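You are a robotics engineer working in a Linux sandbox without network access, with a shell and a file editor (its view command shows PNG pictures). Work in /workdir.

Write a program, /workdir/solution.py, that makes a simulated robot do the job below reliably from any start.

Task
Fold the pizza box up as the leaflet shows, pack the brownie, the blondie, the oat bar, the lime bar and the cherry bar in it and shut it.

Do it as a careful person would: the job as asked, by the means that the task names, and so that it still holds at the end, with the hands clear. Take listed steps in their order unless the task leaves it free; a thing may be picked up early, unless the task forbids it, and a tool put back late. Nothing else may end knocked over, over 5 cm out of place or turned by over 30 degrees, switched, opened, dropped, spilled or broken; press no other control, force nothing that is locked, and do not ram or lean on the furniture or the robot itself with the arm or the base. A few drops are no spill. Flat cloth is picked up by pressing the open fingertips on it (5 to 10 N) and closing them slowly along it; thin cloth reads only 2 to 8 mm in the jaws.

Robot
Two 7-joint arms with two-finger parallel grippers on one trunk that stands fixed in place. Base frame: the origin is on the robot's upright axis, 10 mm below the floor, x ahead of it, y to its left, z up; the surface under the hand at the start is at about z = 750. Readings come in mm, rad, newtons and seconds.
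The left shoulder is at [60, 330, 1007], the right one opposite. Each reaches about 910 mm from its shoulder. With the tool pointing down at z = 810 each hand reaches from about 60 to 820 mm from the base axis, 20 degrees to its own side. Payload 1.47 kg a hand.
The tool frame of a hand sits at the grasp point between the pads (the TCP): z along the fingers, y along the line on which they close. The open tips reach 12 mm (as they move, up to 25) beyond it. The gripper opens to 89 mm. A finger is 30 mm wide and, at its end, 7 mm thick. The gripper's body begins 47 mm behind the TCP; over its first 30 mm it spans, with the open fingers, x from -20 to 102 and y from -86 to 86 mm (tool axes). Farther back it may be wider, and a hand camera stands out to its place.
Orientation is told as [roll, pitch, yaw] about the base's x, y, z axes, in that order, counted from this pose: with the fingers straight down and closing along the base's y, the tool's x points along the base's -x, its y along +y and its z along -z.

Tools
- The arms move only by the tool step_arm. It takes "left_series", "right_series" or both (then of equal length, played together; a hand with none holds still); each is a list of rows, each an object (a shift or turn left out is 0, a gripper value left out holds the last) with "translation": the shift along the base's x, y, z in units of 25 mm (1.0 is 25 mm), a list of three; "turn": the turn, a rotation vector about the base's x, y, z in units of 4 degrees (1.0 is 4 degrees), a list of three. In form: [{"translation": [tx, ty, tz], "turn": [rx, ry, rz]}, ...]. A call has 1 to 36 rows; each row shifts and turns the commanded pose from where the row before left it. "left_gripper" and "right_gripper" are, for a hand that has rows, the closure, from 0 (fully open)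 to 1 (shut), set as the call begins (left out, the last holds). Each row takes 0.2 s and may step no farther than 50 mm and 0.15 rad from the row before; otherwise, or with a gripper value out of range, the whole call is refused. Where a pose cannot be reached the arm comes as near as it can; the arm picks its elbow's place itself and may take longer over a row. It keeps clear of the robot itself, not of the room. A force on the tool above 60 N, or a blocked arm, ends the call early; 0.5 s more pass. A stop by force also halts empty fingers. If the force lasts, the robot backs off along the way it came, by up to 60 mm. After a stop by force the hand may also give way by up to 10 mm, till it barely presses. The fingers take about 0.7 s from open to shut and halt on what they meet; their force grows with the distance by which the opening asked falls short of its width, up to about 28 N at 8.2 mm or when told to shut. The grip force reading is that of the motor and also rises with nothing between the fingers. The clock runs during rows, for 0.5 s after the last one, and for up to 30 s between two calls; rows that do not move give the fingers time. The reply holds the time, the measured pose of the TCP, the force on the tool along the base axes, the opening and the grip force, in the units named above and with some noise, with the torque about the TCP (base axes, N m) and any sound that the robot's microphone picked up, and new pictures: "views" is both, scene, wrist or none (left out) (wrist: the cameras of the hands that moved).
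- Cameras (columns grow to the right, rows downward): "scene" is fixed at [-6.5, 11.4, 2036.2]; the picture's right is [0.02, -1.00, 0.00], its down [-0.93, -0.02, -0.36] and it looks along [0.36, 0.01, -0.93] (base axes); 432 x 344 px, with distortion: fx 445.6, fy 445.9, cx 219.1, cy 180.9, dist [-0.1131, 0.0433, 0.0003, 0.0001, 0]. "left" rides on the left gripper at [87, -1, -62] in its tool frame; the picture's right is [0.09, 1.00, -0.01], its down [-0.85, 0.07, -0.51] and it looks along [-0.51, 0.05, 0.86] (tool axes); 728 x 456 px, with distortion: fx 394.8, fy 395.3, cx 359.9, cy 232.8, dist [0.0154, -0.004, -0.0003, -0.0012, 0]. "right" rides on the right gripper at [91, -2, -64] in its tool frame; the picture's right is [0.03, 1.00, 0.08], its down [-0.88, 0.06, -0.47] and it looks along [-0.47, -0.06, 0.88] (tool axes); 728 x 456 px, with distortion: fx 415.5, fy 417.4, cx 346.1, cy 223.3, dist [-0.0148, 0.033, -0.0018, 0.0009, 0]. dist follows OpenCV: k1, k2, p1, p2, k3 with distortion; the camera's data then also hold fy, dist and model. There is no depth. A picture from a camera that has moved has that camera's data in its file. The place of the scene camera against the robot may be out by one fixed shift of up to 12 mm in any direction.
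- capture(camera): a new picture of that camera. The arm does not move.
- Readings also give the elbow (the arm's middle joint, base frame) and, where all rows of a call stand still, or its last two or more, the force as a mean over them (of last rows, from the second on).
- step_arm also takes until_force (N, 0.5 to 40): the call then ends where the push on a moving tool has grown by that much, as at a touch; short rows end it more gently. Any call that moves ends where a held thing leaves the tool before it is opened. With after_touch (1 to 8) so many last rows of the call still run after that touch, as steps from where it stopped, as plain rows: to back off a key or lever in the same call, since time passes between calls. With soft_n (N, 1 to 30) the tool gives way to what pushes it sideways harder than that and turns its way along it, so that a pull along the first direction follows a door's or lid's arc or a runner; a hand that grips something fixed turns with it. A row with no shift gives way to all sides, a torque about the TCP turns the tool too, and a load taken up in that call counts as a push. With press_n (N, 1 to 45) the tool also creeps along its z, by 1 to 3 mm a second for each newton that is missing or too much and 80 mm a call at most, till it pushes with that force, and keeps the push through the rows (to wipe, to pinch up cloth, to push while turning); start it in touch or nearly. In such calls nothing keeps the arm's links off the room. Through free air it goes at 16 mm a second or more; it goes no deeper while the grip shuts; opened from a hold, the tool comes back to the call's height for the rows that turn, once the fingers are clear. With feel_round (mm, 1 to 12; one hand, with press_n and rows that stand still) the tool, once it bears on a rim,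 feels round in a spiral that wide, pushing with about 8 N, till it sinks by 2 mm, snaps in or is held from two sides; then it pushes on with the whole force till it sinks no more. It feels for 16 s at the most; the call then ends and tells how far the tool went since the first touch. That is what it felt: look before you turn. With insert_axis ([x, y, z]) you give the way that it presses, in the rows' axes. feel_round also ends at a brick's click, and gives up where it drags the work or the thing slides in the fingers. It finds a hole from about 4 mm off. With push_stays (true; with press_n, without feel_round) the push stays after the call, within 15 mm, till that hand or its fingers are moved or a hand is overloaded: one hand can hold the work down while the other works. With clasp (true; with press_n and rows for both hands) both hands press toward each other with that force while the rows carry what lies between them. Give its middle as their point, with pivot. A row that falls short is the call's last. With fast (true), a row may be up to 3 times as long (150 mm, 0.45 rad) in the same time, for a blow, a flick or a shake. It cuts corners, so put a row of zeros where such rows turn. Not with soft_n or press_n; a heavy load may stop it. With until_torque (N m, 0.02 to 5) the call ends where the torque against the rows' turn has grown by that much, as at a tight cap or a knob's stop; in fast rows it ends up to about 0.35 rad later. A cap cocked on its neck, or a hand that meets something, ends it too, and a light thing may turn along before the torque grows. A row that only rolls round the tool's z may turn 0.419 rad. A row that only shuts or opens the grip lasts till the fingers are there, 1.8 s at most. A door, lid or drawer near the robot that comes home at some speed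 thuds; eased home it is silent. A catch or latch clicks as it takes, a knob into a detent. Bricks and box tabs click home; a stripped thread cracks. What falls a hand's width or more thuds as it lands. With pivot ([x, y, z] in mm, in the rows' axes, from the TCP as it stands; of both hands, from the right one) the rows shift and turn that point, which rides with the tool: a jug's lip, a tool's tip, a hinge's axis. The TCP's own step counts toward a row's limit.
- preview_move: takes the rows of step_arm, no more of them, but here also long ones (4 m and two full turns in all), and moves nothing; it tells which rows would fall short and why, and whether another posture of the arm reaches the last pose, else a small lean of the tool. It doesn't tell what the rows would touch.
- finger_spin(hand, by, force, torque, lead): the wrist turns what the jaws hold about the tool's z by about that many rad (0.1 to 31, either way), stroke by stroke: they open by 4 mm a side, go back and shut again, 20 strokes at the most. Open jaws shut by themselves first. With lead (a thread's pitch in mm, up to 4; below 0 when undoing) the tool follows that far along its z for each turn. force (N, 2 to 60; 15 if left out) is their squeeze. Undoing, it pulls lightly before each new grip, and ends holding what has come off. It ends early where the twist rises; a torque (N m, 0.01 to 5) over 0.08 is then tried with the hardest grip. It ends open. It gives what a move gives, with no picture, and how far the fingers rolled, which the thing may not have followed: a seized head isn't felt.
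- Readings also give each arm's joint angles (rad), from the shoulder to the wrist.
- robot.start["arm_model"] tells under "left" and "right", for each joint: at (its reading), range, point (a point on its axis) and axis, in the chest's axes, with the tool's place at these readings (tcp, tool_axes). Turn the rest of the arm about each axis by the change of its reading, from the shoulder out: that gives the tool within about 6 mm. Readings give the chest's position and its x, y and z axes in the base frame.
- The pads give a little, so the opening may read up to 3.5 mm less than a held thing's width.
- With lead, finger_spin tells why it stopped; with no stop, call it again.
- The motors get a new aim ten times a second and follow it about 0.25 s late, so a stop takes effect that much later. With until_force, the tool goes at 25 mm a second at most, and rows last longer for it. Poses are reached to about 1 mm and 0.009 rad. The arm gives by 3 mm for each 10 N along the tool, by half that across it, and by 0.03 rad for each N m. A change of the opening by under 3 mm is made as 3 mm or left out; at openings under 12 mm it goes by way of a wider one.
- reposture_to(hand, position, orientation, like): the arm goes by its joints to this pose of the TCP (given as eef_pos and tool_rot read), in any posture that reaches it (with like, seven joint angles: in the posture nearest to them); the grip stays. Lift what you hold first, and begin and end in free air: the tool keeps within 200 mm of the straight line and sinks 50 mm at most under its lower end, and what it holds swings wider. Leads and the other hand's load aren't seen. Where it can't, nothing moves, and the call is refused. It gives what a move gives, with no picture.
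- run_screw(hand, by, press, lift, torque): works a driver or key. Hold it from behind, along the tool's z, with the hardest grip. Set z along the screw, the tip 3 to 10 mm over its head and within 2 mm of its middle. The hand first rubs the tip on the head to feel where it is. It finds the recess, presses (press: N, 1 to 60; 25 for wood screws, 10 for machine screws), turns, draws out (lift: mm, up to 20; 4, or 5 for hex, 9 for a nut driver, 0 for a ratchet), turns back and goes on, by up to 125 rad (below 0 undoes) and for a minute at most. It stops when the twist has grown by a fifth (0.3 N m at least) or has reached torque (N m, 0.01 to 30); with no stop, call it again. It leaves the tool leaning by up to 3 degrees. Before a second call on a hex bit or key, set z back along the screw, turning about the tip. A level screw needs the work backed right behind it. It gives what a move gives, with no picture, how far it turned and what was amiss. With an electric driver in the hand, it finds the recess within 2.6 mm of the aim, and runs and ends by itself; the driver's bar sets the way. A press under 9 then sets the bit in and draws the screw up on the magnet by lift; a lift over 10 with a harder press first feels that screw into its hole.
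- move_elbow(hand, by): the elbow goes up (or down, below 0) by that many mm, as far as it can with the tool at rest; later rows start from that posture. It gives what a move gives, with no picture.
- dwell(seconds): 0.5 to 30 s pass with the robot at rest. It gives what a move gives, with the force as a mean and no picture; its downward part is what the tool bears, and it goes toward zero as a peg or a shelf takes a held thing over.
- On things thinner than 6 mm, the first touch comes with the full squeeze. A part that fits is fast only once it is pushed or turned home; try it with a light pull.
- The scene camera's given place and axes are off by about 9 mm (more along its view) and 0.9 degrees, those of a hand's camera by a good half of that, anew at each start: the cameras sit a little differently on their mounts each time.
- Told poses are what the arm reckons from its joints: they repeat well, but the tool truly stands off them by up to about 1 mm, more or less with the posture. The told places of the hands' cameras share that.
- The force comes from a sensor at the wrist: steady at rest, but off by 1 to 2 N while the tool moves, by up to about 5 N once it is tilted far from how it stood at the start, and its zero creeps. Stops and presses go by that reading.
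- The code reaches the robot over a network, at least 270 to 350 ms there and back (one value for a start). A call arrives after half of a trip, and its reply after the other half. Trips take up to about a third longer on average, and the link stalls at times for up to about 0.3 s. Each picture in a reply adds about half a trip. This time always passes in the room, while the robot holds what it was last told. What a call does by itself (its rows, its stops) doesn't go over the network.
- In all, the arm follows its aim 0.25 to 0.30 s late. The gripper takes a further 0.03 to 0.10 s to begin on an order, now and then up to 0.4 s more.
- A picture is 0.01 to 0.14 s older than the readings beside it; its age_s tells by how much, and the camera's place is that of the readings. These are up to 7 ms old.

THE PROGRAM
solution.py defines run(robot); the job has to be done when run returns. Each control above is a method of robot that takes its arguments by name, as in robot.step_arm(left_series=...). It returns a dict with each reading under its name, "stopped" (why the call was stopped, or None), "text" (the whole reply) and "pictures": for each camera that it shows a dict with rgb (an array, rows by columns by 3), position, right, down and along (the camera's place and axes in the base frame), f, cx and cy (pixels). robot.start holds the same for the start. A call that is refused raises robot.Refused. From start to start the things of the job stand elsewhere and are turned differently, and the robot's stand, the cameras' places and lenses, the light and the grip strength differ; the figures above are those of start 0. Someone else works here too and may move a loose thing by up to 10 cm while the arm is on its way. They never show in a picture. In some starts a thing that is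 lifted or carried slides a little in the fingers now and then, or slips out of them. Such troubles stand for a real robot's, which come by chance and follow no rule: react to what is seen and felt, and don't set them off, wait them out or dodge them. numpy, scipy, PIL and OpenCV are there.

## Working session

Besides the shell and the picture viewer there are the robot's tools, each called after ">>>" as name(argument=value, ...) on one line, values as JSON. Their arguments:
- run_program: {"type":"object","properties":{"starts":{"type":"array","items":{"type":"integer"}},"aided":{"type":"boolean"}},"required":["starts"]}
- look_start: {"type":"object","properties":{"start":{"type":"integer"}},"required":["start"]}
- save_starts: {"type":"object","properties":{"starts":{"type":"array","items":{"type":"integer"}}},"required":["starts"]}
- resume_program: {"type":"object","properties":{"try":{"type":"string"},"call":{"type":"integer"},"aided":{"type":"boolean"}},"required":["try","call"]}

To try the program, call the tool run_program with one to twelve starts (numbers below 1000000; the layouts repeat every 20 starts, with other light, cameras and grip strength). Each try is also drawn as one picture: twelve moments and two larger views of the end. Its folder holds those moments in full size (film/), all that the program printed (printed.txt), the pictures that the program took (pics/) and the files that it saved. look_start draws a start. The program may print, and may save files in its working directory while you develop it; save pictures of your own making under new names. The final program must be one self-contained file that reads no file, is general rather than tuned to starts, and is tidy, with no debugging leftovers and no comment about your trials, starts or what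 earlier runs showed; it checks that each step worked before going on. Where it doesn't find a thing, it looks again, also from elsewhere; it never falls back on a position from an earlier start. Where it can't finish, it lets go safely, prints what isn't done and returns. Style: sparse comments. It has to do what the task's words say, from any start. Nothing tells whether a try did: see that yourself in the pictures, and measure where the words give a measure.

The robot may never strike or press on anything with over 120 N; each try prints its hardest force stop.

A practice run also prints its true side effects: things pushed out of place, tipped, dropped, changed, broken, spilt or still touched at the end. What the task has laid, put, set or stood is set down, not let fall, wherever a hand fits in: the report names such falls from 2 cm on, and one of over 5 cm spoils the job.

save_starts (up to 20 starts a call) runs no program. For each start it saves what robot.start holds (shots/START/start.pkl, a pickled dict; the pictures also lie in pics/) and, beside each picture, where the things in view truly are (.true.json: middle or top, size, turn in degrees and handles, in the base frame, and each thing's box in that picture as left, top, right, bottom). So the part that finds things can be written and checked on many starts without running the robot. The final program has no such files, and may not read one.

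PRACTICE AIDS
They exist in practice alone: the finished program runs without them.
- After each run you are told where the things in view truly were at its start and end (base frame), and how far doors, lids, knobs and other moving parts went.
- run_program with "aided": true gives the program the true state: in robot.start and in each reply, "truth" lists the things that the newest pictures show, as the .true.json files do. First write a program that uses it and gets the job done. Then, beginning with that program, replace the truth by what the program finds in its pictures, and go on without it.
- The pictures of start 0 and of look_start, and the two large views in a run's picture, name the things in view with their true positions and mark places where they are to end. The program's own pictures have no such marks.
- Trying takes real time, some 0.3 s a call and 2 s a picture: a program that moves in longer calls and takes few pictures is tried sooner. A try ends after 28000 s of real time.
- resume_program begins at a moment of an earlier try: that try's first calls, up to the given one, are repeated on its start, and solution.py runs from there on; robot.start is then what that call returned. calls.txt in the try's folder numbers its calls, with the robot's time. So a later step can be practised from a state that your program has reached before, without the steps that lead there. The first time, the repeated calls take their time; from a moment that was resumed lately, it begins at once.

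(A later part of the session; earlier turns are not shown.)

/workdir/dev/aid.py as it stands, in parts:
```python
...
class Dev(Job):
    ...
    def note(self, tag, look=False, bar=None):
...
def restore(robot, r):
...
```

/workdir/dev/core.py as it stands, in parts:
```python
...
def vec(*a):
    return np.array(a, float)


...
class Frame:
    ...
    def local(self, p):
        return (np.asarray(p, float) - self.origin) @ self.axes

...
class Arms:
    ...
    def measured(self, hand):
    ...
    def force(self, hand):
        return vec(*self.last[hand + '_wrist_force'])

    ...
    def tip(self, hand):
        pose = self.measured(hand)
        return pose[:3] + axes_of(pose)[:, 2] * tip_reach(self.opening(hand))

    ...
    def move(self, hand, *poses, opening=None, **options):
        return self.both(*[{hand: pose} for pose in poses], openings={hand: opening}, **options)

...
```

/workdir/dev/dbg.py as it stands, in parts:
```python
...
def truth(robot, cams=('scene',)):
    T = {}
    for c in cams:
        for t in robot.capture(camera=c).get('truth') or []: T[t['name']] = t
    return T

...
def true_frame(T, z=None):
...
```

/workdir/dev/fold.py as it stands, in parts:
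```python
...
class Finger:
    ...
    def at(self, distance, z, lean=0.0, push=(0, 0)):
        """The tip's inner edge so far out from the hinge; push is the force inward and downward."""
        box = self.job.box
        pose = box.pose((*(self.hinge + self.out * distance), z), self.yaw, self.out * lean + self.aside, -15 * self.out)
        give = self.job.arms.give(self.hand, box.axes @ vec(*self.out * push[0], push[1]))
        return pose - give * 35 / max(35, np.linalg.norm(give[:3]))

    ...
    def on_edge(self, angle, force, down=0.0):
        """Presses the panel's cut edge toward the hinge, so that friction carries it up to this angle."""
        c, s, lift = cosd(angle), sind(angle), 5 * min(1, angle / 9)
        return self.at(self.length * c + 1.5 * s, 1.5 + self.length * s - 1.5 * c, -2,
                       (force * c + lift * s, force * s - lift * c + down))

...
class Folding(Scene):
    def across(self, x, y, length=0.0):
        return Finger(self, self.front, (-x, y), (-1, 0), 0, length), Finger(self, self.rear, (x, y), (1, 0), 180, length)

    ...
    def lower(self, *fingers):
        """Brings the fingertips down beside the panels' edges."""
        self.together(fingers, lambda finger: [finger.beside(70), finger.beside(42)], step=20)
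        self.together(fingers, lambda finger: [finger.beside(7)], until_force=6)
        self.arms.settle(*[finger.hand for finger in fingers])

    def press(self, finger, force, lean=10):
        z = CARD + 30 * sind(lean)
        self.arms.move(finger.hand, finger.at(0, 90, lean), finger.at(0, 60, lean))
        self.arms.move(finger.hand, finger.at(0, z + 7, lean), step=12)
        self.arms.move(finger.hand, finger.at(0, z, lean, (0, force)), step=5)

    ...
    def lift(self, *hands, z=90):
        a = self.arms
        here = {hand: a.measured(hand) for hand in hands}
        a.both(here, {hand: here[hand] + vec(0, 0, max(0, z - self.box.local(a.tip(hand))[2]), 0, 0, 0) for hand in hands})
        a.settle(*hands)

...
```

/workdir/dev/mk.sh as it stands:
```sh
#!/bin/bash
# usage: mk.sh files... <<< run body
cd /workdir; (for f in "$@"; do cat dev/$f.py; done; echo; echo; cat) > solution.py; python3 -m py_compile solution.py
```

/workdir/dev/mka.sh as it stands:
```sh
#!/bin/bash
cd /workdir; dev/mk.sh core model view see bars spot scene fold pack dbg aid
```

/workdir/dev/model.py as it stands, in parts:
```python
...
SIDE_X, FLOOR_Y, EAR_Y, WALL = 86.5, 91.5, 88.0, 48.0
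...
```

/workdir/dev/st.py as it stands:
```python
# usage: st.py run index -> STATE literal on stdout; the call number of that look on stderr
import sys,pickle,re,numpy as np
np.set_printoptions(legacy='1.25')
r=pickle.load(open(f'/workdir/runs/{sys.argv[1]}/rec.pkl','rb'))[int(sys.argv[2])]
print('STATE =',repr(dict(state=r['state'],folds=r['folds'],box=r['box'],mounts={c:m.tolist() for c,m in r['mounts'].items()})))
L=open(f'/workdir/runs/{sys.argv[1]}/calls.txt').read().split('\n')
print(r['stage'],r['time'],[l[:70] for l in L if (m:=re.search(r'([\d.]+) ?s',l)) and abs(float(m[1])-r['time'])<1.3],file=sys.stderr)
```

```bash
cd /workdir && cat dev/old_fold.py | sed -n 1,150p; cat runs/076_start21/printed.txt; python3 dev/st.py 076_start21 6; ls runs/076_start21 runs/076_start21/pics
```

```text
class Job:
    def __init__(self, robot, z=None):
        self.arms = a = Arms(robot)
        a.aim = {h: a.aim[h] - a.give(h, a.force(h)) for h in HANDS}
        self.box = true_frame(truth(robot, ('scene',) if z is None else ('scene', 'left', 'right')), z)
        self.A, self.B = ('right', 'left') if self.box.mirror > 0 else ('left', 'right')

    def relocate(self):
        self.box = true_frame(truth(self.arms.robot, ('scene', 'left', 'right')), self.box.origin[2]) or self.box

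    def pair(self, x, z, lean=0, y=0):
        F = self.box
        return {self.A: F.pose((-x, y, z), 0, (-lean, 0), 0, (15, 0)), self.B: F.pose((x, y, z), 180, (lean, 0), 0, (-15, 0))}

    def press(self, hand, x, y, force, lean=12):
        a, F = self.arms, self.box
        s = 1 if hand == self.B else -1
        P = lambda z: F.pose((x, y, z), 270 * s, (0, lean * s), 0, (0, 15 * s))
        a.move(hand, P(90), P(10), opening=0)
        give = a.give(hand, vec(0, 0, force))
        if a.move(hand, P(3) - give * min(1, 35 / np.linalg.norm(give[:3])), step=5): raise Failure('press')

    def up(self, hand, z=90):
        a = self.arms
        a.move(hand, a.measured(hand), a.measured(hand) + vec(0, 0, z - self.box.local(a.tip(hand))[2], 0, 0, 0))
        a.aim[hand] = a.measured(hand)

    def sides(self):
        a, F, A, B = self.arms, self.box, self.A, self.B
        a.both(self.pair(139, 150), self.pair(139, 10), openings={A: 0, B: 0})
        a.aim = {h: a.measured(h) for h in HANDS}
        def arc(t, n, down=0):
            S = self.pair(86.5 + 48 * cosd(t) + 1.5 * sind(t), 1.5 + 48 * sind(t) - 1.5 * cosd(t), -2)
            f = 3.5 * min(1, t / 9)
            return {h: S[h] - a.give(h, F.axes @ vec(s * (n * cosd(t) + f * sind(t)), 0, n * sind(t) - f * cosd(t) + down)) for h, s in ((A, -1), (B, 1))}
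        a.both(self.pair(138, -1))
        a.both(arc(0, 0, 3), arc(0, 8, 3), arc(0, 18, 3), arc(0, 28, 2), *[arc(t, 28) for t in range(0, 43, 6)])
        a.both(arc(42, 10), self.pair(126, 30), self.pair(137, 20), self.pair(137, 5), step=8)
        def face(t, r=38):
            if t < 90: return self.pair(86.5 + 48 * cosd(t) + 1.5 * sind(t) - 2, min(48 * sind(t) - 10, r))
            return self.pair(86.5 + r * cosd(t) - .5 * sind(t), 1.5 + r * sind(t) + .5 * cosd(t), (t - 90) / 5)
        a.both(*[face(t) for t in (20, 30, 40, 50, 60, 75, 90, 105, 120, 135)])
        T = lambda x, z: {A: F.pose((-x, -40, z), 0, (-6, -6), 0, (10, 0)), B: F.pose((x, 40, z), 180, (6, 6), 0, (-10, 0))}
        def flat(t, f):
            S = T(86.5 + 48 * cosd(t), 3 + 48 * sind(t))
            return {h: S[h] - a.give(h, vec(0, 0, f)) for h in HANDS}
        a.both(T(52, 37), flat(150, 15), flat(163, 24), step=6)
        a.robot.dwell(seconds=3)
        a.both(T(52, 37), T(75, 50), T(100, 60), T(110, 110), step=12)

    def ear(self, hand, end, s):
        a = self.arms
        def E(e, z=20, r=38):
            n = vec(s * cosd(e), end * sind(e))
            p = vec(s * 86.5, end * 88) + r * vec(-s * sind(e), end * cosd(e)) + n * (1.5 + np.abs(n) @ (15, 6))
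            return self.box.pose((*p, z), 180 * end)
        a.move(hand, E(-75, 75), E(-75), opening=0)
        a.move(hand, *[E(e) for e in range(-60, 121, 15)], E(135, 15), E(150, 10), E(163, 9), *[E(172, 9)] * 7, views='wrist'); log(self, 'flat', hand)
        a.move(hand, E(160, 10), E(140, 15), E(120), E(100), E(80), E(60), E(60, 75), views='wrist'); log(self, 'rel', hand)

    def square_sides(self):
        a, F = self.arms, self.box
        for s in (1, -1):
            S = lambda x, z: F.pose((s * x, -60, z), -270, (0, 0), 0, (-s * 6, 0))
            a.move(self.A, S(108, 75), S(108, 34), S(92, 34), S(86, 34), S(86, 34), S(100, 34), S(100, 75), step=20)

    def pry_front(self):
        a, F, A = self.arms, self.box, self.A
        P = lambda y, z, lean=0: F.pose((0, y, z), -270, (0, -lean), 0, (0, 15))
        a.move(A, P(-199, 75), P(-199, 8)); a.aim[A] = a.measured(A)
        a.move(A, P(-198, -1, -2))
        def arc(t, n, down=0):
            f = 3 * min(1, t / 9); L = 53
            return P(-139.5 - L * cosd(t) - 1.5 * sind(t), 1.5 + L * sind(t) - 1.5 * cosd(t), -2) - a.give(A, F.axes @ vec(0, -(n * cosd(t) + f * sind(t)), n * sind(t) - f * cosd(t) + down))
        a.move(A, arc(0, 0, 3), arc(0, 8, 3), arc(0, 15, 3), arc(0, 19, 2), *[arc(t, 19) for t in range(0, 49, 8)])
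        a.move(A, arc(48, 8), P(-188, 34), P(-200, 20), P(-199, 5, 8), step=8)
        a.move(A, *[P(-91.5 - 92 * cosd(t), 80 * sind(t), min(4 + t, 15)) for t in (4, 10, 16, 22, 30, 40, 50, 60, 70, 80, 90)], step=10)

    def crease_wings(self):
        a, F, A, B = self.arms, self.box, self.A, self.B
        S = lambda x, z, lean=0: self.pair(x, z, lean, 240)
        a.both(S(127, 150), S(127, 10), openings={A: 0, B: 0})
        a.aim = {h: a.measured(h) for h in HANDS}
        def arc(t, n, down=0):
            p = S(81.7 + 40 * cosd(t) + 1.5 * sind(t), 1.5 + 40 * sind(t) - 1.5 * cosd(t), -2)
            f = 4 * min(1, t / 9)
            return {h: p[h] - a.give(h, F.axes @ vec(s * (n * cosd(t) + f * sind(t)), 0, n * sind(t) - f * cosd(t) + down)) for h, s in ((A, -1), (B, 1))}
        a.both(S(126, -1))
        a.both(arc(0, 0, 3), arc(0, 8, 3), arc(0, 18, 3), arc(0, 26, 2), *[arc(t, 26) for t in range(0, 43, 6)], *[arc(44, 14)] * 12, views='wrist'); log(self, 'wings', B)
        a.both(arc(42, 10), S(116, 25), S(128, 30), S(128, 120), step=8, views='wrist'); log(self, 'rel', B)

    def pry_flap(self):
        a, F, A, B = self.arms, self.box, self.A, self.B
        P = lambda y, z, lean=0: F.pose((0, y, z), 270, (0, lean), 0, (0, -15))
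        a.move(B, P(358, 90)); self.press(A, 0, 195, 42, 12)
        a.move(B, P(358, 8)); a.aim[B] = a.measured(B)
        a.move(B, P(356, -1, -2))
        def arc(t, n, down=0):
            f = 4 * min(1, t / 9); L = 39
            return P(313 + L * cosd(t) + 1.5 * sind(t), 1.5 + L * sind(t) - 1.5 * cosd(t), -2) - a.give(B, F.axes @ vec(0, (n * cosd(t) + f * sind(t)), n * sind(t) - f * cosd(t) + down))
        a.move(B, arc(0, 0, 3), arc(0, 8, 3), arc(0, 15, 3), arc(0, 22, 2), *[arc(t, 22) for t in range(0, 43, 7)], *[arc(42, 12)] * 12)
        a.move(B, arc(42, 8), P(350, 22), P(360, 14), P(359, 4, 8), step=8, views='wrist'); log(self, 'under', B)

    def raise_back(self):
        a, F, A, B = self.arms, self.box, self.A, self.B
        P = lambda y, z, lean=0: F.pose((0, y, z), 270, (0, lean), 0, (0, -15))
        self.up(A); self.press(A, 0, -60, 20, 6)
        a.move(B, *[P(91.5 + 250 * cosd(t), 238 * sind(t), min(8 + 2 * t, 22)) for t in (1, 3, 6, 10, 15, *range(20, 91, 10), 99)], step=15); log(self, 'back', B, ['scene'])
        a.move(B, *[P(91.5 + 250 * cosd(t), 238 * sind(t), 22) for t in (85, 70, 55, 45)], P(330, 170, 10), P(385, 170, 10), step=25); log(self, 'free', B, ['scene'])

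    def fold_lid_parts(self, wing=172, hold=3, flap=135):
        a, F, A, B = self.arms, self.box, self.A, self.B
        H = lambda y, z, l=12: F.pose((0, y, z), -270, (0, -l), 0, (0, 15))
        self.up(A); a.move(A, *[H(91.5 + 100 * cosd(t) - 2 * sind(t), 1.5 + 100 * sind(t) + 7 * cosd(t)) for t in (65, 50, 40, 30, 20, 10, 5)], step=10)
        a.move(A, H(191.5, 9.2) - a.give(A, vec(0, 0, 20)), step=5); log(self, 'flat', A, ['scene'])
        for hinge, out, yaw, most in (((0, 313), (0, 1), 270, flap), ((81.7, 275), (1, 0), 180, wing), ((-81.7, 275), (-1, 0), 180, wing)):
            out = vec(*out)
            P = lambda d, z, lean=0: F.pose((*(hinge + out * d), z), yaw, out * lean + vec(0, 12 * abs(out[0])), 0, -15 * out)
            def face(t, r=30):
                if t < 90: return P(39 * cosd(t) + 1.5 * sind(t) - 1, max(4, min(39 * sind(t) - 10, r)))
                return P(r * cosd(t) + .5 * sind(t), 1.5 + r * sind(t) - .5 * cosd(t), min((t - 90) / 5, 8))
            a.move(B, P(47, 75), P(47, 5), *[face(t) for t in (20, 30, 40, 50, 60, 75, 90, 105, 120, 135, 150, 165) if t < most], *[face(most) - a.give(B, vec(0, 0, 4))] * int(hold * 5), views='wrist'); log(self, 'most', B)
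            a.move(B, *[face(t) for t in (150, 135, 120, 105, 90, 75, 60) if t < most], P(30, 75), views='wrist'); log(self, 'rel', B)
        a.move(B, F.pose((0, 385, 75), 270))
        a.move(A, *[H(91.5 + 100 * cosd(t) - 2 * sind(t), 1.5 + 100 * sind(t) + 7 * cosd(t)) for t in (0, 10, 20, 30, 40, 50, 65)], H(60, 120), step=15); log(self, 'rocked', A, ['scene'])

    def close(self):
        a, F, A, B = self.arms, self.box, self.A, self.B
        def P(back, lid, r=156):
            t = back + lid
            lean = np.interp(t, (90, 150), (22, 6))
            end = vec(91.5, 1.5) + 48.2 * vec(cosd(back), sind(back)) + (r + 18) * vec(cosd(t), sind(t)) + 1.5 * vec(sind(t), -cosd(t))
            along = max(t, 90 - lean)
            return F.pose((0, *(end - 18 * vec(cosd(along), sind(along)))), 270, (0, lean), 0, (0, -15))
        H = lambda y, z: F.pose((0, y, z), -270, (0, -18), 0, (0, 15))
        a.move(A, H(-81, 110), H(-81, 60)); a.aim[A] = a.measured(A); a.move(A, H(-81, 55) - a.give(A, vec(0, 0, 10)), step=4)
        a.move(B, P(15, 0) + vec(0, 50, 0, 0, 0, 0), P(15, 0) + vec(0, 5, 0, 0, 0, 0), step=20)
        a.move(B, P(22, 0), P(30, 6), *[P(b, 12) for b in (40, 50, 60, 70, 80, 89)], P(90, 22), step=15)
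        why = a.move(B, *[P(90, l, 60 / sind(l)) for l in (25, 30, 40, 50, 60)], step=5, until_force=15, views='wrist'); log(self, 'up', B)
        if why: return
        for lid in (70, 76, 82):
            why = a.move(B, P(90, lid, 68) - a.give(B, vec(0, 0, 4)), step=3, until_force=15, views='wrist'); log(self, 'l%d' % lid, B, [A])
            if why: return
        a.move(A, H(-85, 62), H(-200, 90)); log(self, 'free', B, ['scene', A])
        a.move(B, P(90, 90, 72) - a.give(B, vec(0, 0, 5)), step=2, views='wrist'); log(self, 'l90', B)
        a.robot.dwell(seconds=4)
        a.move(B, P(90, 80, 72), P(90, 30, 100), step=6, views='wrist'); log(self, 'off', B, ['scene'])
        a.robot.dwell(seconds=20); log(self, 'later', B, ['scene', A, B])
survey
  err [-0.6  0.5  0.8] ('left', 'right', 'scene') slab [612.4   8.2 754.8] [ 73.3 408.2   0. ] 0.83 edge 231.0 6.0 leaflet 728.4009843707535 5.0
slide_blank
  L4 t=53 ok 0.85 moved 1.4 err [0.3 1.7] 0.2 
  L5 t=71 ok 0.85 moved 1.4 err [0.1 1.9] 0.4 
fold_sides
  L6 t=78 ok 0.83 moved 2.7 err [-0.5 -0.1] 0.1 
  pry [-127.9    2.4   30.8] F[0 0 0] [55.5  1.6  4.4] F[ 4  1 41]  
  L7 t=102 ok 0.85 moved 9.6 err [-0.5 -0.2] -0.1 
  L8 t=105 ok 0.83 moved 0.3 err [-0.6 -0.1] -0.1 
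  pry [-127.4    2.7   29.5] F[0 0 0] [55.   2.1  4.4] F[ 4  1 40]  
  L9 t=129 ok 0.85 moved 9.1 err [ 0.4 -0.1] 0.0 
  L10 t=132 ok 0.84 moved 1.5 err [-0.9  0.2] 0.1 
  pry [-126.2    1.9   30.6] F[0 0 0] [55.4  1.1  4.6] F[ 4  0 41]  
FAILED Failure('a panel does not come up off the table') [('dev_run', 1226), ('fold_sides', 844), ('pry', 804)] []
  failed  
STATE = {'state': {'edge': (231.0, 0.0, 0.0, 6.0, 1), 'leaflet': (728.4009843707535, 0.0, 0.0, 5.0, 1), 'slab': (612.4009843707535, 8.20951373563571, 754.8246115226762, 14.012280566597372, (73.33074004596178, 408.21720805554486, 0.0)), 'packed': [], 'cameras': ('left', 'right', 'scene')}, 'folds': {}, 'box': (388.04571937825796, -96.46735364441494, 742.8256445056603, 5.587243964204347, 1), 'mounts': {'left': [5.437165065586818, 2.9187145362217053, 14.25442944385408, 0.06370179520329698, -0.16094161094289333, -0.4055468730476498], 'right': [-0.877896645504526, -0.9014551746060835, -1.8400366578455383, 0.18764706601052428, 0.10696752799111267, -0.04313304137032669], 'scene': [3.460198056220531, -0.7336899175466243, 8.04598419366177, -0.593352177206371, -1.120559351151607, 0.08182969343995117]}}
runs/076_start21:
calls.txt
film
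film.png
pics
printed.txt
rec.pkl
solution.py

runs/076_start21/pics:
000_left.json
000_left.png
000_right.json
000_right.png
000_scene.json
000_scene.png
004_left.json
004_left.png
005_right.json
005_right.png
007_scene.json
007_scene.png
010_left.json
010_left.png
011_right.json
011_right.png
013_left.json
013_left.png
014_right.json
014_right.png
017_left.json
017_left.png
018_right.json
018_right.png
031_left.json
031_left.png
032_right.json
032_right.png
033_scene.json
033_scene.png
042_left.json
042_left.png
043_right.json
043_right.png
044_scene.json
044_scene.png
048_left.json
048_left.png
049_right.json
049_right.png
050_scene.json
050_scene.png
059_left.json
059_left.png
064_left.json
064_left.png
065_right.json
065_right.png
066_scene.json
066_scene.png
068_left.json
068_left.png
069_right.json
069_right.png
070_scene.json
070_scene.png
079_left.json
079_left.png
084_left.json
084_left.png
085_right.json
085_right.png
086_scene.json
086_scene.png
088_left.json
088_left.png
089_right.json
089_right.png
090_scene.json
090_scene.png
099_left.json
099_left.png
102_left.json
102_left.png
103_right.json
103_right.png
104_scene.json
104_scene.pngfold_sides 77.7 ['37 77.7 s step_arm', '38 78.0 s capture', '39 78.5 s capture', '40 79.0 s capture']
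```

```bash
cd /workdir && sed -n 36,56p runs/076_start21/calls.txt; (python3 dev/st.py 076_start21 6 2>/dev/null; cat <<'EOF'
def run(robot):
    j = restore(robot, STATE); a = j.arms
    panel, holder = j.across(SIDE_X, 0, WALL)[0], j.across(35, 0)[1]
    def say(tag):
        F = j.box
        print(tag, *['%s F%s T%s lean%s' % (F.local(a.tip(h)), a.force(h) @ F.axes, np.round(a.last[h + '_torque'], 2), a.measured(h)[3:5]) for h in (j.front, j.rear)])
    j.press(holder, 48); say('press')
    j.lower(panel); say('low')
    a.move(panel.hand, panel.at(panel.length + 4, -1, -2), step=6); say('table')
    for f in (0, 4, 8, 12, 16, 20, 24, 28, 32, 36):
        a.move(panel.hand, panel.on_edge(0, f, 3), step=6); say('N%d' % f)
    j.note('end', True)
EOF
) | dev/mka.sh
```

```text
36 75.9 s step_arm
37 77.7 s step_arm
38 78.0 s capture
39 78.5 s capture
40 79.0 s capture
41 80.8 s step_arm
42 82.5 s step_arm
43 85.1 s step_arm
44 87.0 s step_arm
45 90.0 s step_arm
46 94.5 s step_arm
47 94.8 s capture
48 98.2 s step_arm
49 99.9 s step_arm
50 102.0 s step_arm
51 102.3 s capture
52 103.0 s capture
53 103.4 s capture
54 104.8 s step_arm
55 105.1 s capture
56 105.6 s capture
```

>>> resume_program(try="076_start21", call=37, aided=true)

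```text
start 21: the program ran to its end; ended at 102 s after 19 calls; force stops 0; side effects: bake box is still touched; bake box left side is still touched; picture: runs/077_start21/film.png
truly, at the start (base frame, mm): pizza box middle [460.0, -171.0, 744.0], turned 29.0 degrees; brownie middle [628.0, -67.0, 766.0], turned 58.0 degrees; pizza box inside top [459.0, -169.0, 745.0], turned 29.0 degrees; blondie middle [602.0, 72.0, 765.0], turned 26.0 degrees; oat bar middle [655.0, -141.0, 765.0], turned 152.0 degrees; lime bar middle [612.0, 2.0, 766.0], turned 169.0 degrees; cherry bar middle [575.0, 146.0, 766.0], turned 109.0 degrees; pizza box right lid wing middle [438.0, 79.0, 744.0], turned to 0.0 degrees (shut 90.0, open 0.0); pizza box lid flap middle [300.0, 121.0, 744.0], turned to 0.0 degrees (shut 90.0, open 0.0); pizza box lid middle [351.0, 28.0, 744.0], turned to 0.0 degrees (shut 90.0, open 0.0); pizza box left side middle [362.0, -224.0, 744.0], turned to 0.0 degrees (shut 90.0, open 0.0); pizza box back wall middle [404.0, -69.0, 744.0], turned to -0.0 degrees (shut 90.0, open 0.0); pizza box right back ear middle [501.0, -17.0, 744.0], turned to 0.0 degrees (shut 90.0, open 0.0); pizza box front wall middle [515.0, -272.0, 744.0], turned to -0.0 degrees (shut 90.0, open 0.0); pizza box left back ear middle [307.0, -123.0, 744.0], turned to 0.0 degrees (shut 90.0, open 0.0); pizza box left front ear middle [419.0, -327.0, 744.0], turned to -0.0 degrees (shut 90.0, open 0.0)
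truly, at the end (base frame, mm): pizza box middle [400.0, -94.0, 744.0], turned 5.0 degrees; brownie middle [628.0, -67.0, 766.0], turned 58.0 degrees; pizza box inside top [400.0, -93.0, 745.0], turned 5.0 degrees; blondie middle [602.0, 72.0, 765.0], turned 26.0 degrees; oat bar middle [655.0, -141.0, 765.0], turned 152.0 degrees; lime bar middle [612.0, 2.0, 766.0], turned 169.0 degrees; cherry bar middle [575.0, 146.0, 766.0], turned 109.0 degrees; pizza box left side middle [290.0, -105.0, 745.0], turned to 3.2 degrees (shut 90.0, open 0.0); pizza box right side middle [510.0, -84.0, 744.0], turned to 0.0 degrees (shut 90.0, open 0.0); pizza box left back ear middle [279.0, 10.0, 745.0], turned to 0.0 degrees (shut 90.0, open 0.0); pizza box back wall middle [389.0, 21.0, 744.0], turned to 0.0 degrees (shut 90.0, open 0.0); pizza box left front ear middle [301.0, -222.0, 745.0], turned to 0.0 degrees (shut 90.0, open 0.0); pizza box front wall middle [411.0, -209.0, 744.0], turned to 0.4 degrees (shut 90.0, open 0.0); pizza box right front ear middle [521.0, -201.0, 744.0], turned to 0.0 degrees (shut 90.0, open 0.0); pizza box wall top middle [413.0, -237.0, 744.0], turned to 0.1 degrees (shut 90.0, open 0.0); pizza box inner wall middle [416.0, -264.0, 745.0], turned to 0.1 degrees (shut 90.0, open 0.0)
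truly, parts that move: pizza box right lid wing turns from 90 (shut) to 0 (open) degrees: 0 at the start, 0 to 0 on the way, 0 at the end; pizza box lid flap turns from 90 (shut) to 0 (open) degrees: 0 at the start, 0 to 0 on the way, -0 at the end; pizza box lid turns from 90 (shut) to 0 (open) degrees: 0 at the start, 0 to 0.1 on the way, 0 at the end; pizza box left side turns from 90 (shut) to 0 (open) degrees: 0 at the start, 0 to 3.2 on the way, 3.2 at the end; pizza box back wall turns from 90 (shut) to 0 (open) degrees: -0 at the start, -0 to -0 on the way, 0 at the end; pizza box right back ear turns from 90 (shut) to 0 (open) degrees: 0 at the start, 0 to 0 on the way, 0 at the end; pizza box front wall turns from 90 (shut) to 0 (open) degrees: -0 at the start, -0 to 0.4 on the way, 0.4 at the end; pizza box left back ear turns from 90 (shut) to 0 (open) degrees: 0 at the start, 0 to 0 on the way, 0 at the end
press [-154.5   -1.2   90.2] F[-0.4 -0.1  0.2] T[ 0.  -0.1  0. ] lean[-0.   0.3] [49.7  1.8  4.5] F[-2.9  2.5 43.3] T[ 0.  -0.4  0. ] lean[9.1 0.9]
low [-153.9    0.6    7.9] F[ 0.2  0.1 -0.1] T[-0.  0.  0.] lean[-0.2 -0.5] [49.8  1.6  4.5] F[-2.5  2.1 42.9] T[ 0.  -0.4  0. ] lean[9.1 0.9]
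table [-152.    0.    0.] F[-0.2 -0.7  4. ] T[-0.  -0.1 -0. ] lean[2.  0.1] [49.8  1.6  4.5] F[-2.5  2.1 43. ] T[ 0.  -0.4  0. ] lean[9.1 0.9]
N0 [-149.3    0.4    0.2] F[-1.   0.7  4.8] T[0. 0. 0.] lean[2.  0.1] [49.8  1.6  4.5] F[-2.3  1.8 42.8] T[ 0.  -0.4  0. ] lean[9.1 0.9]
N4 [-148.    -0.     0.3] F[-2.   0.1  3.2] T[ 0. -0.  0.] lean[2.1 0.2] [49.8  1.6  4.5] F[-2.3  1.8 42.6] T[ 0.  -0.4  0. ] lean[9.1 0.9]
N8 [-147.1   -0.3    0.1] F[-3.9 -0.   2.3] T[0.  0.1 0. ] lean[1.9 0.5] [50.5  1.3  4.5] F[-1.   1.1 41.8] T[-0.  -0.4  0. ] lean[9.1 1. ]
N12 [-145.5    0.2    0.2] F[-5.7 -0.4  1. ] T[0.  0.1 0. ] lean[1.7 0.3] [51.9  1.6  4.4] F[ 0.8  0.3 41.1] T[ 0.  -0.5 -0. ] lean[8.8 1. ]
N16 [-144.7    0.8    0.6] F[-6.7 -0.4 -0.4] T[-0.   0.1  0. ] lean[1.6 0.3] [52.7  1.7  4.6] F[ 2.1  0.1 40.4] T[-0.  -0.5 -0. ] lean[8.8 1. ]
N20 [-142.6    1.5    0.2] F[-8.6  0.2 -0.3] T[-0.   0.2  0. ] lean[ 1.2 -0.1] [55.1  2.   4.3] F[ 4.7 -0.6 39. ] T[-0.  -0.5 -0. ] lean[8.6 1.1]
N24 [-141.7    1.5    1.5] F[-9.9  0.4 -0.5] T[-0.1  0.2  0. ] lean[1.4 0. ] [55.9  2.4  4.8] F[ 5.8 -0.6 38.7] T[-0.  -0.6 -0. ] lean[8.4 1. ]
N28 [-140.2    1.9    1.3] F[-11.5   0.2  -0.3] T[-0.1  0.2  0. ] lean[ 1.1 -0.2] [57.3  2.5  4.5] F[ 7.6 -0.7 38. ] T[-0.  -0.6 -0. ] lean[8.3 1.1]
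N32 [-138.7    2.2    2.2] F[-12.9   0.2  -0.7] T[-0.   0.3  0. ] lean[ 1.1 -0.4] [58.7  2.9  4.3] F[ 9.  -1.  37.3] T[-0.  -0.7 -0. ] lean[8.2 1.2]
N36 [-137.3    3.3    2.4] F[-14.2  -0.1  -0.9] T[-0.1  0.3  0. ] lean[ 0.5 -0.4] [59.8  3.3  4.4] F[10.9 -0.7 36.7] T[-0.  -0.7 -0. ] lean[8.  1.1]
  end [-137.3    3.3    2.4] F[-14   0  -1] [59.8  3.3  4.4] F[11 -1 37] Ls=3
```

```bash
cd /workdir && ls runs/077_start21/pics runs/077_start21/film; cat dev/mont.py; grep -l -i "mu\b" runs/0[0-4]*/printed.txt | head; for r in runs/0[0-3]*; do echo "== $r $(grep -c . $r/printed.txt)"; done | tr '\n' ' '
```

```text
runs/077_start21/film:
00_0s.png
01_5s.png
02_17s.png
03_25s.png
04_39s.png
05_51s.png
06_68s.png
07_76s.png
08_89s.png
09_95s.png
10_101s.png
11_102s.png

runs/077_start21/pics:
069_left.json
069_left.png
070_right.json
070_right.png
071_scene.json
071_scene.png
import sys,cv2,numpy as np
# usage: mont.py out cols scale flip files...
out,cols,scale,flip=sys.argv[1],int(sys.argv[2]),float(sys.argv[3]),int(sys.argv[4])
ims=[]
for f in sys.argv[5:]:
    im=cv2.imread(f)
    if flip and 'scene' not in f: im=im[::-1,::-1].copy()
    if ims: s=H/im.shape[0]
    else: s=scale
    im=cv2.resize(im,None,fx=s,fy=s,interpolation=cv2.INTER_AREA if s<1 else cv2.INTER_CUBIC)
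    if not ims: H=im.shape[0]
    cv2.putText(im,f.split('/')[-1][:-4],(3,14),0,0.5,(0,255,255),1)
    ims.append(im)
W=max(i.shape[1] for i in ims);H=max(i.shape[0] for i in ims)
ims=[cv2.copyMakeBorder(i,0,H-i.shape[0],0,W-i.shape[1],0) for i in ims]
while len(ims)%cols: ims.append(np.zeros_like(ims[0]))
cv2.imwrite(out,np.vstack([np.hstack(ims[i:i+cols]) for i in range(0,len(ims),cols)]))
== runs/002_start0 55 == runs/003_start6 30 == runs/004_start6 37 == runs/005_start6 12 == runs/006_start6 3 == runs/007_start6 16 == runs/008_start6 17 == runs/009_start6 15 == runs/010_start6 12 == runs/011_start6 8 == runs/012_start6 8 == runs/013_start6 6 == runs/014_start6 6 == runs/015_start6 8 == runs/016_start6 6 == runs/017_start6 16 == runs/018_start6 17 == runs/019_start6 16 == runs/020_start6 10 == runs/021_start6 6 == runs/022_start6 14 == runs/023_start6 13 == runs/024_start6 21 == runs/025_start6 1 == runs/026_start6 7 == runs/027_start6 7 == runs/028_start6 24 == runs/029_start6 7 == runs/030_start6 12 == runs/031_start6 13 == runs/032_start6 6 == runs/033_start6 11 == runs/034_start6 13 == runs/035_start6 11 == runs/036_start6 13 == runs/037_start6 13 == runs/038_start6 25 == runs/039_start6 26 
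```

View /workdir/runs/077_start21/film.png

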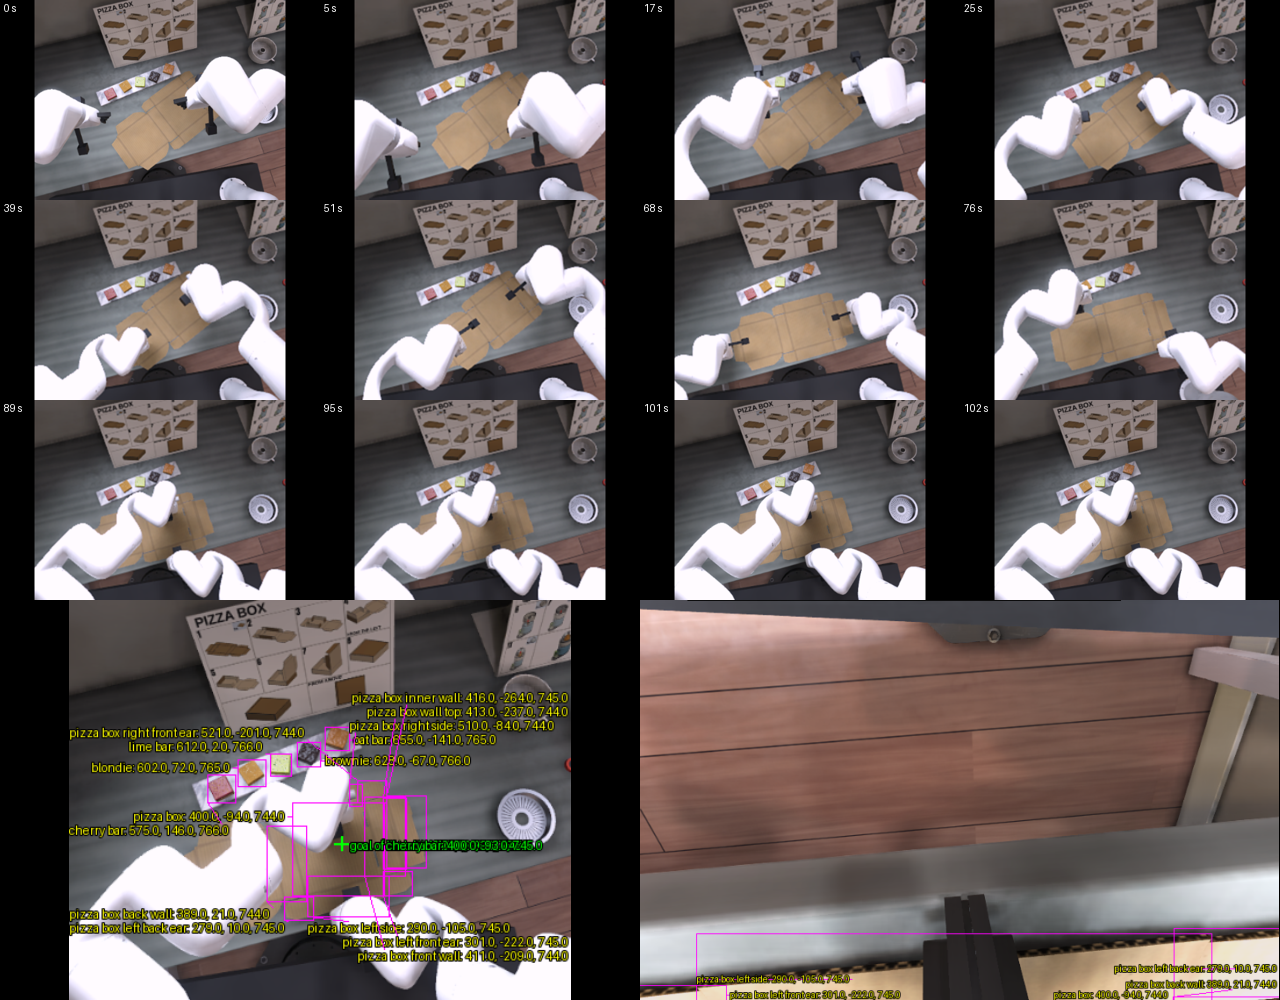

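```bash
cd /workdir && cat runs/024_start6/printed.txt | cut -c1-200 | head -22; echo; cat runs/028_start6/printed.txt | cut -c1-200| head -24; (python3 dev/st.py 076_start21 6 2>/dev/null; cat <<'EOF'
def run(robot):
    j = restore(robot, STATE); a = j.arms; F = j.box
    def say(tag, h):
        G = true_frame(truth(robot, ['scene']))
        print(tag, '%s F%s' % (F.local(a.tip(h)), a.force(h) @ F.axes), G and F.local(G.origin))
    h = j.rear
    for y, P in ((0, 8), (0, 25), (220, 20)):
        f = j.across(0, y)[1]
        j.press(f, P); say('press', h)
        for k in range(3):
            a.move(h, a.aim[h] + vec(0, 6, 0, 0, 0, 0), step=2); say('drag', h)
        j.lift(h)
EOF
) | dev/mka.sh
```

```text
hold t=36 [ -1.8 185.    5.6] F [-0.5 -1.1 10.9] o40.8 oth [0.  0.  0.1]   
e0 t=48 [ -96.1 -125.8   20.4] F [-0.7 -0.4 -0.2] o0.0 oth [-0.7 -0.8 11.5] Lfe=11.8 Rbe=-14.6 box [-0.1 -0. ] 0.1 
rel t=49 [-129.8  -91.6   20.1] F [0. 0. 0.] o0.0 oth [-0.4 -1.  10.9] Ls=86.1 Lfe=-2.4 Lbe=-37.0 Rbe=-14.6 box [-0.   0.1] 0.1 
e45 t=52 [ -73.  -126.1   19.8] F [-0.6 -0.7  0. ] o0.0 oth [-0.5 -0.8 11.6] Lfe=42.2 Rbe=-14.6 box [-0.1 -0. ] 0.1 
rel t=54 [ -97.4 -124.5   20.3] F [0.  0.1 0.1] o0.0 oth [-0.5 -0.7 11. ] Lfe=8.9 Rbe=-14.6 box [-0.1 -0. ] 0.1 
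e90 t=57 [ -50.  -103.4   20.3] F [ 0.1 -1.1  0.3] o0.0 oth [-0.4 -0.8 10.8] Ls=90.0 Lfe=92.2 box [-0.   0.1] 0.1 
rel t=59 [ -88.5 -126.9   20.6] F [ 0.   0.  -0.1] o0.0 oth [-0.4 -0.6 10.7] Lfe=46.1 Rbe=-14.6 box [-0.1 -0. ] 0.1 
e135 t=62 [-49.7 -71.8  20.2] F [ 0.3 -0.7  0.3] o0.0 oth [-0.3 -0.7 10.8] Ls=83.4 Lfe=135.8 box [-0.   0.1] 0.1 
rel t=64 [ -79.5 -127.4   19.8] F [ 0.1 -0.   0. ] o0.0 oth [-0.4 -0.2 10.7] Lfe=70.4 Rbe=-14.6 box [-0.1 -0. ] 0.1 
e150 t=66 [-56.7 -61.7  20.2] F [ 0.8 -0.5 -0.2] o0.0 oth [-0.2 -0.7 11. ] Ls=81.7 Lfe=150.7 Rbe=-14.6 box [-0.   0.1] 0.1 
rel t=68 [ -75.7 -127.1   20. ] F [ 0.   0.2 -0.1] o0.0 oth [-0.2 -0.5 11.1] Lfe=78.7 Rbe=-14.6 box [-0.1 -0. ] 0.1 
e165 t=71 [-67.8 -53.3  20.4] F [ 0.5 -0.5 -0.3] o0.0 oth [-0.5 -0.5 11.2] Ls=81.7 Lfe=169.2 Rbe=-14.6 box [-0.   0.1] 0.1 
rel t=73 [ -72.8 -125.5   19.9] F [0.1 0.1 0. ] o0.0 oth [-0.3 -0.2 10.9] Lfe=88.4 Rbe=-14.6 box [-0.1 -0. ] 0.1 
back75 t=77 [-46.7 -80.5  20.6] F [ 0.1 -0.   0. ] o0.0 oth [-0.2 -0.3 10.7] Ls=81.7 Lfe=75.5 box [-0.   0.1] 0.1 
rel t=79 [-57.8 -57.9  20.5] F [-0.1  0.1 -0.2] o0.0 oth [-0.3 -0.3 11.1] Ls=81.7 Lfe=75.5 Rbe=-14.6 box [-0.   0.1] 0.1 
back60 t=82 [-46.8 -91.2  20.2] F [ 0.1 -0.2 -0.1] o0.0 oth [-0.3 -0.3 10.8] Ls=81.7 Lfe=60.7 box [-0.   0.1] 0.1 
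rel t=84 [-57.7 -57.7  20.3] F [ 0.2  0.2 -0.1] o0.0 oth [-0.1 -0.5 10.7] Ls=81.7 Lfe=68.9 Rbe=-14.6 box [-0.   0.1] 0.1 
back30 t=86 [ -56.5 -113.5   20.3] F [0.5 0.1 0.3] o0.0 oth [-0.1 -0.3 10.7] Ls=81.7 Lfe=29.8 box [-0.   0.1] 0.1 
rel t=88 [-58.2 -57.6  20.5] F [0.1 0.1 0.1] o0.0 oth [-0.1 -0.5 10.8] Ls=81.7 Lfe=60.9 Rbe=-14.6 box [-0.   0.1] 0.1 
back0 t=90 [ -80.5 -125.1   20.6] F [0.6 0.4 0. ] o0.0 oth [-0.1 -0.2 10.5] Lfe=-8.9 Rbe=-14.6 box [-0.1 -0. ] 0.1 
rel t=92 [-58.4 -58.4  19.8] F [-0.2 -0.4  0.2] o0.0 oth [ 0.1 -0.7  9.8] Ls=81.7 Lfe=21.9 Rbe=-14.6 box [-0.   0.1] 0.1 

95.1 [-0.2, -2.8, 37.8]
100.0 [-0.4, -2.7, 38.0]
104.8 [-0.4, -2.8, 38.0]
109.7 [-0.2, -2.7, 38.0]
114.5 [-0.4, -2.6, 38.2]
119.3 [-0.6, -2.6, 38.2]
side t=124 [-3.4 55.   4.5] F [-0.5 -2.4 37.9] o44.8 oth [ 0.1  0.1 -0.1]   
side t=130 [-6.4 56.  -1.9] F [ 1.5 -3.2 25.8] o47.5 oth [-0.2 -0.3 -0.3]   
asp_force: 10.1
left_joint angles: [0.709, 0.414, -0.093, 2.217, 0.457, 0.459, 1.792]
left_elbow: [188.9, 226.1, 1254.0]
right_eef_pos: [573.9, -94.5, 842.7]
right_tool_rot: [-0.001, 0.002, 1.581]
right_wrist_force: [-0.2, -0.3, -0.3]
right_torque: [0.04, -0.02, -0.01]
right_opening: 0.0
right_grasp_force: 19.2
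right_joint angles: [0.812, 0.496, -0.436, 1.799, 0.255, 0.902, 1.824]
right_elbow: [201.1, -213.9, 1242.0]
right joints allow a turn about the tool's z of: [1.571, -5.585]
chest position: [-0.4, -0.2, 1007.1]
chest axes: [[1.0, 0.0, 0.0004], [0.0, 1.0, 0.0001], [-0.0004, -0.0001, 1.0]]
down t=132 [-10.1  58.2  -9.3] F [ 0.1 -3.2 15.2] o50.0 oth [0.1 0.1 0.1]   
down t=133 [-10.1  58.3  -9.4] F [-0.  -3.3 15.3] o50.0 oth [-0.1 -0.1  0.1]   
```

>>> resume_program(try="076_start21", call=37, aided=true)

```text
start 21: the program ran to its end; ended at 117 s after 33 calls; force stops 0; side effects: none; picture: runs/078_start21/film.png
truly, at the start (base frame, mm): pizza box middle [460.0, -171.0, 744.0], turned 29.0 degrees; brownie middle [628.0, -67.0, 766.0], turned 58.0 degrees; pizza box inside top [459.0, -169.0, 745.0], turned 29.0 degrees; blondie middle [602.0, 72.0, 765.0], turned 26.0 degrees; oat bar middle [655.0, -141.0, 765.0], turned 152.0 degrees; lime bar middle [612.0, 2.0, 766.0], turned 169.0 degrees; cherry bar middle [575.0, 146.0, 766.0], turned 109.0 degrees; pizza box right lid wing middle [438.0, 79.0, 744.0], turned to 0.0 degrees (shut 90.0, open 0.0); pizza box lid flap middle [300.0, 121.0, 744.0], turned to 0.0 degrees (shut 90.0, open 0.0); pizza box lid middle [351.0, 28.0, 744.0], turned to 0.0 degrees (shut 90.0, open 0.0); pizza box left side middle [362.0, -224.0, 744.0], turned to 0.0 degrees (shut 90.0, open 0.0); pizza box back wall middle [404.0, -69.0, 744.0], turned to -0.0 degrees (shut 90.0, open 0.0); pizza box right back ear middle [501.0, -17.0, 744.0], turned to 0.0 degrees (shut 90.0, open 0.0); pizza box front wall middle [515.0, -272.0, 744.0], turned to -0.0 degrees (shut 90.0, open 0.0); pizza box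 left back ear middle [307.0, -123.0, 744.0], turned to 0.0 degrees (shut 90.0, open 0.0); pizza box left front ear middle [419.0, -327.0, 744.0], turned to -0.0 degrees (shut 90.0, open 0.0)
truly, at the end (base frame, mm): pizza box middle [390.0, -50.0, 744.0], turned 6.0 degrees; brownie middle [628.0, -67.0, 766.0], turned 58.0 degrees; pizza box inside top [390.0, -48.0, 746.0], turned 6.0 degrees; blondie middle [602.0, 72.0, 765.0], turned 26.0 degrees; oat bar middle [655.0, -141.0, 765.0], turned 152.0 degrees; lime bar middle [612.0, 2.0, 766.0], turned 169.0 degrees; cherry bar middle [575.0, 146.0, 766.0], turned 109.0 degrees; pizza box lid middle [366.0, 175.0, 744.0], turned to 0.0 degrees (shut 90.0, open 0.0); pizza box left side middle [280.0, -62.0, 744.0], turned to 0.0 degrees (shut 90.0, open 0.0); pizza box back wall middle [378.0, 65.0, 744.0], turned to -0.0 degrees (shut 90.0, open 0.0); pizza box left front ear middle [293.0, -178.0, 744.0], turned to 0.0 degrees (shut 90.0, open 0.0); pizza box right lid wing middle [466.0, 189.0, 744.0], turned to 0.0 degrees (shut 90.0, open 0.0); pizza box left lid wing middle [265.0, 167.0, 744.0], turned to 0.0 degrees (shut 90.0, open 0.0); pizza box right back ear middle [488.0, 77.0, 744.0], turned to 0.0 degrees (shut 90.0, open 0.0); pizza box lid flap middle [354.0, 281.0, 744.0], turned to 0.0 degrees (shut 90.0, open 0.0); pizza box left back ear middle [268.0, 53.0, 744.0], turned to 0.0 degrees (shut 90.0, open 0.0)
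truly, parts that move: pizza box right lid wing turns from 90 (shut) to 0 (open) degrees: 0 at the start, 0 to 0 on the way, 0 at the end; pizza box lid flap turns from 90 (shut) to 0 (open) degrees: 0 at the start, 0 to 0 on the way, 0 at the end; pizza box lid turns from 90 (shut) to 0 (open) degrees: 0 at the start, 0 to 0 on the way, 0 at the end; pizza box left side turns from 90 (shut) to 0 (open) degrees: 0 at the start, 0 to 0 on the way, 0 at the end; pizza box back wall turns from 90 (shut) to 0 (open) degrees: -0 at the start, -0 to -0 on the way, -0 at the end; pizza box right back ear turns from 90 (shut) to 0 (open) degrees: 0 at the start, 0 to 0 on the way, 0 at the end; pizza box front wall turns from 90 (shut) to 0 (open) degrees: -0 at the start, -0 to 0.4 on the way, 0.4 at the end; pizza box left back ear turns from 90 (shut) to 0 (open) degrees: 0 at the start, 0 to 0 on the way, 0 at the end
press [15.   0.4  5.3] F[0.  1.3 8. ] [ 0.7 -1.  -0.8]
drag [15.1  5.5  5.3] F[ 0.3 -0.4  7.4] [ 1.1  3.6 -0.8]
drag [15.5 11.6  5.2] F[ 0.4 -0.4  7.9] [ 1.6  8.6 -0.8]
drag [16.  17.7  5.1] F[-0.  -0.4  7.3] [ 2.4 14.3 -0.8]
press [14.5  0.5  4.7] F[-0.8  1.3 24.2] [ 3.3 13.4 -0.8]
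drag [14.9  4.3  4.4] F[-0.8 -1.9 22.9] [ 3.6 17.2 -0.8]
drag [15.7  9.7  4.8] F[-0.2 -2.2 23.1] [ 4.2 22.4 -0.8]
drag [16.6 16.5  4.8] F[-0.7 -2.1 23.2] [ 5.6 29.1 -0.8]
press [ 13.5 220.6   4.9] F[-0.5  1.8 17.2] [ 5.6 29.1 -0.8]
drag [ 14.1 225.7   5. ] F[-0.1 -1.5 15.9] [ 6.1 34.1 -0.8]
drag [ 14.9 231.5   5. ] F[-0.2 -1.4 15.8] [ 7.1 40.  -0.8]
drag [ 15.1 237.4   4.9] F[-0.2 -1.3 16.1] [ 7.4 45.9 -0.8]
```

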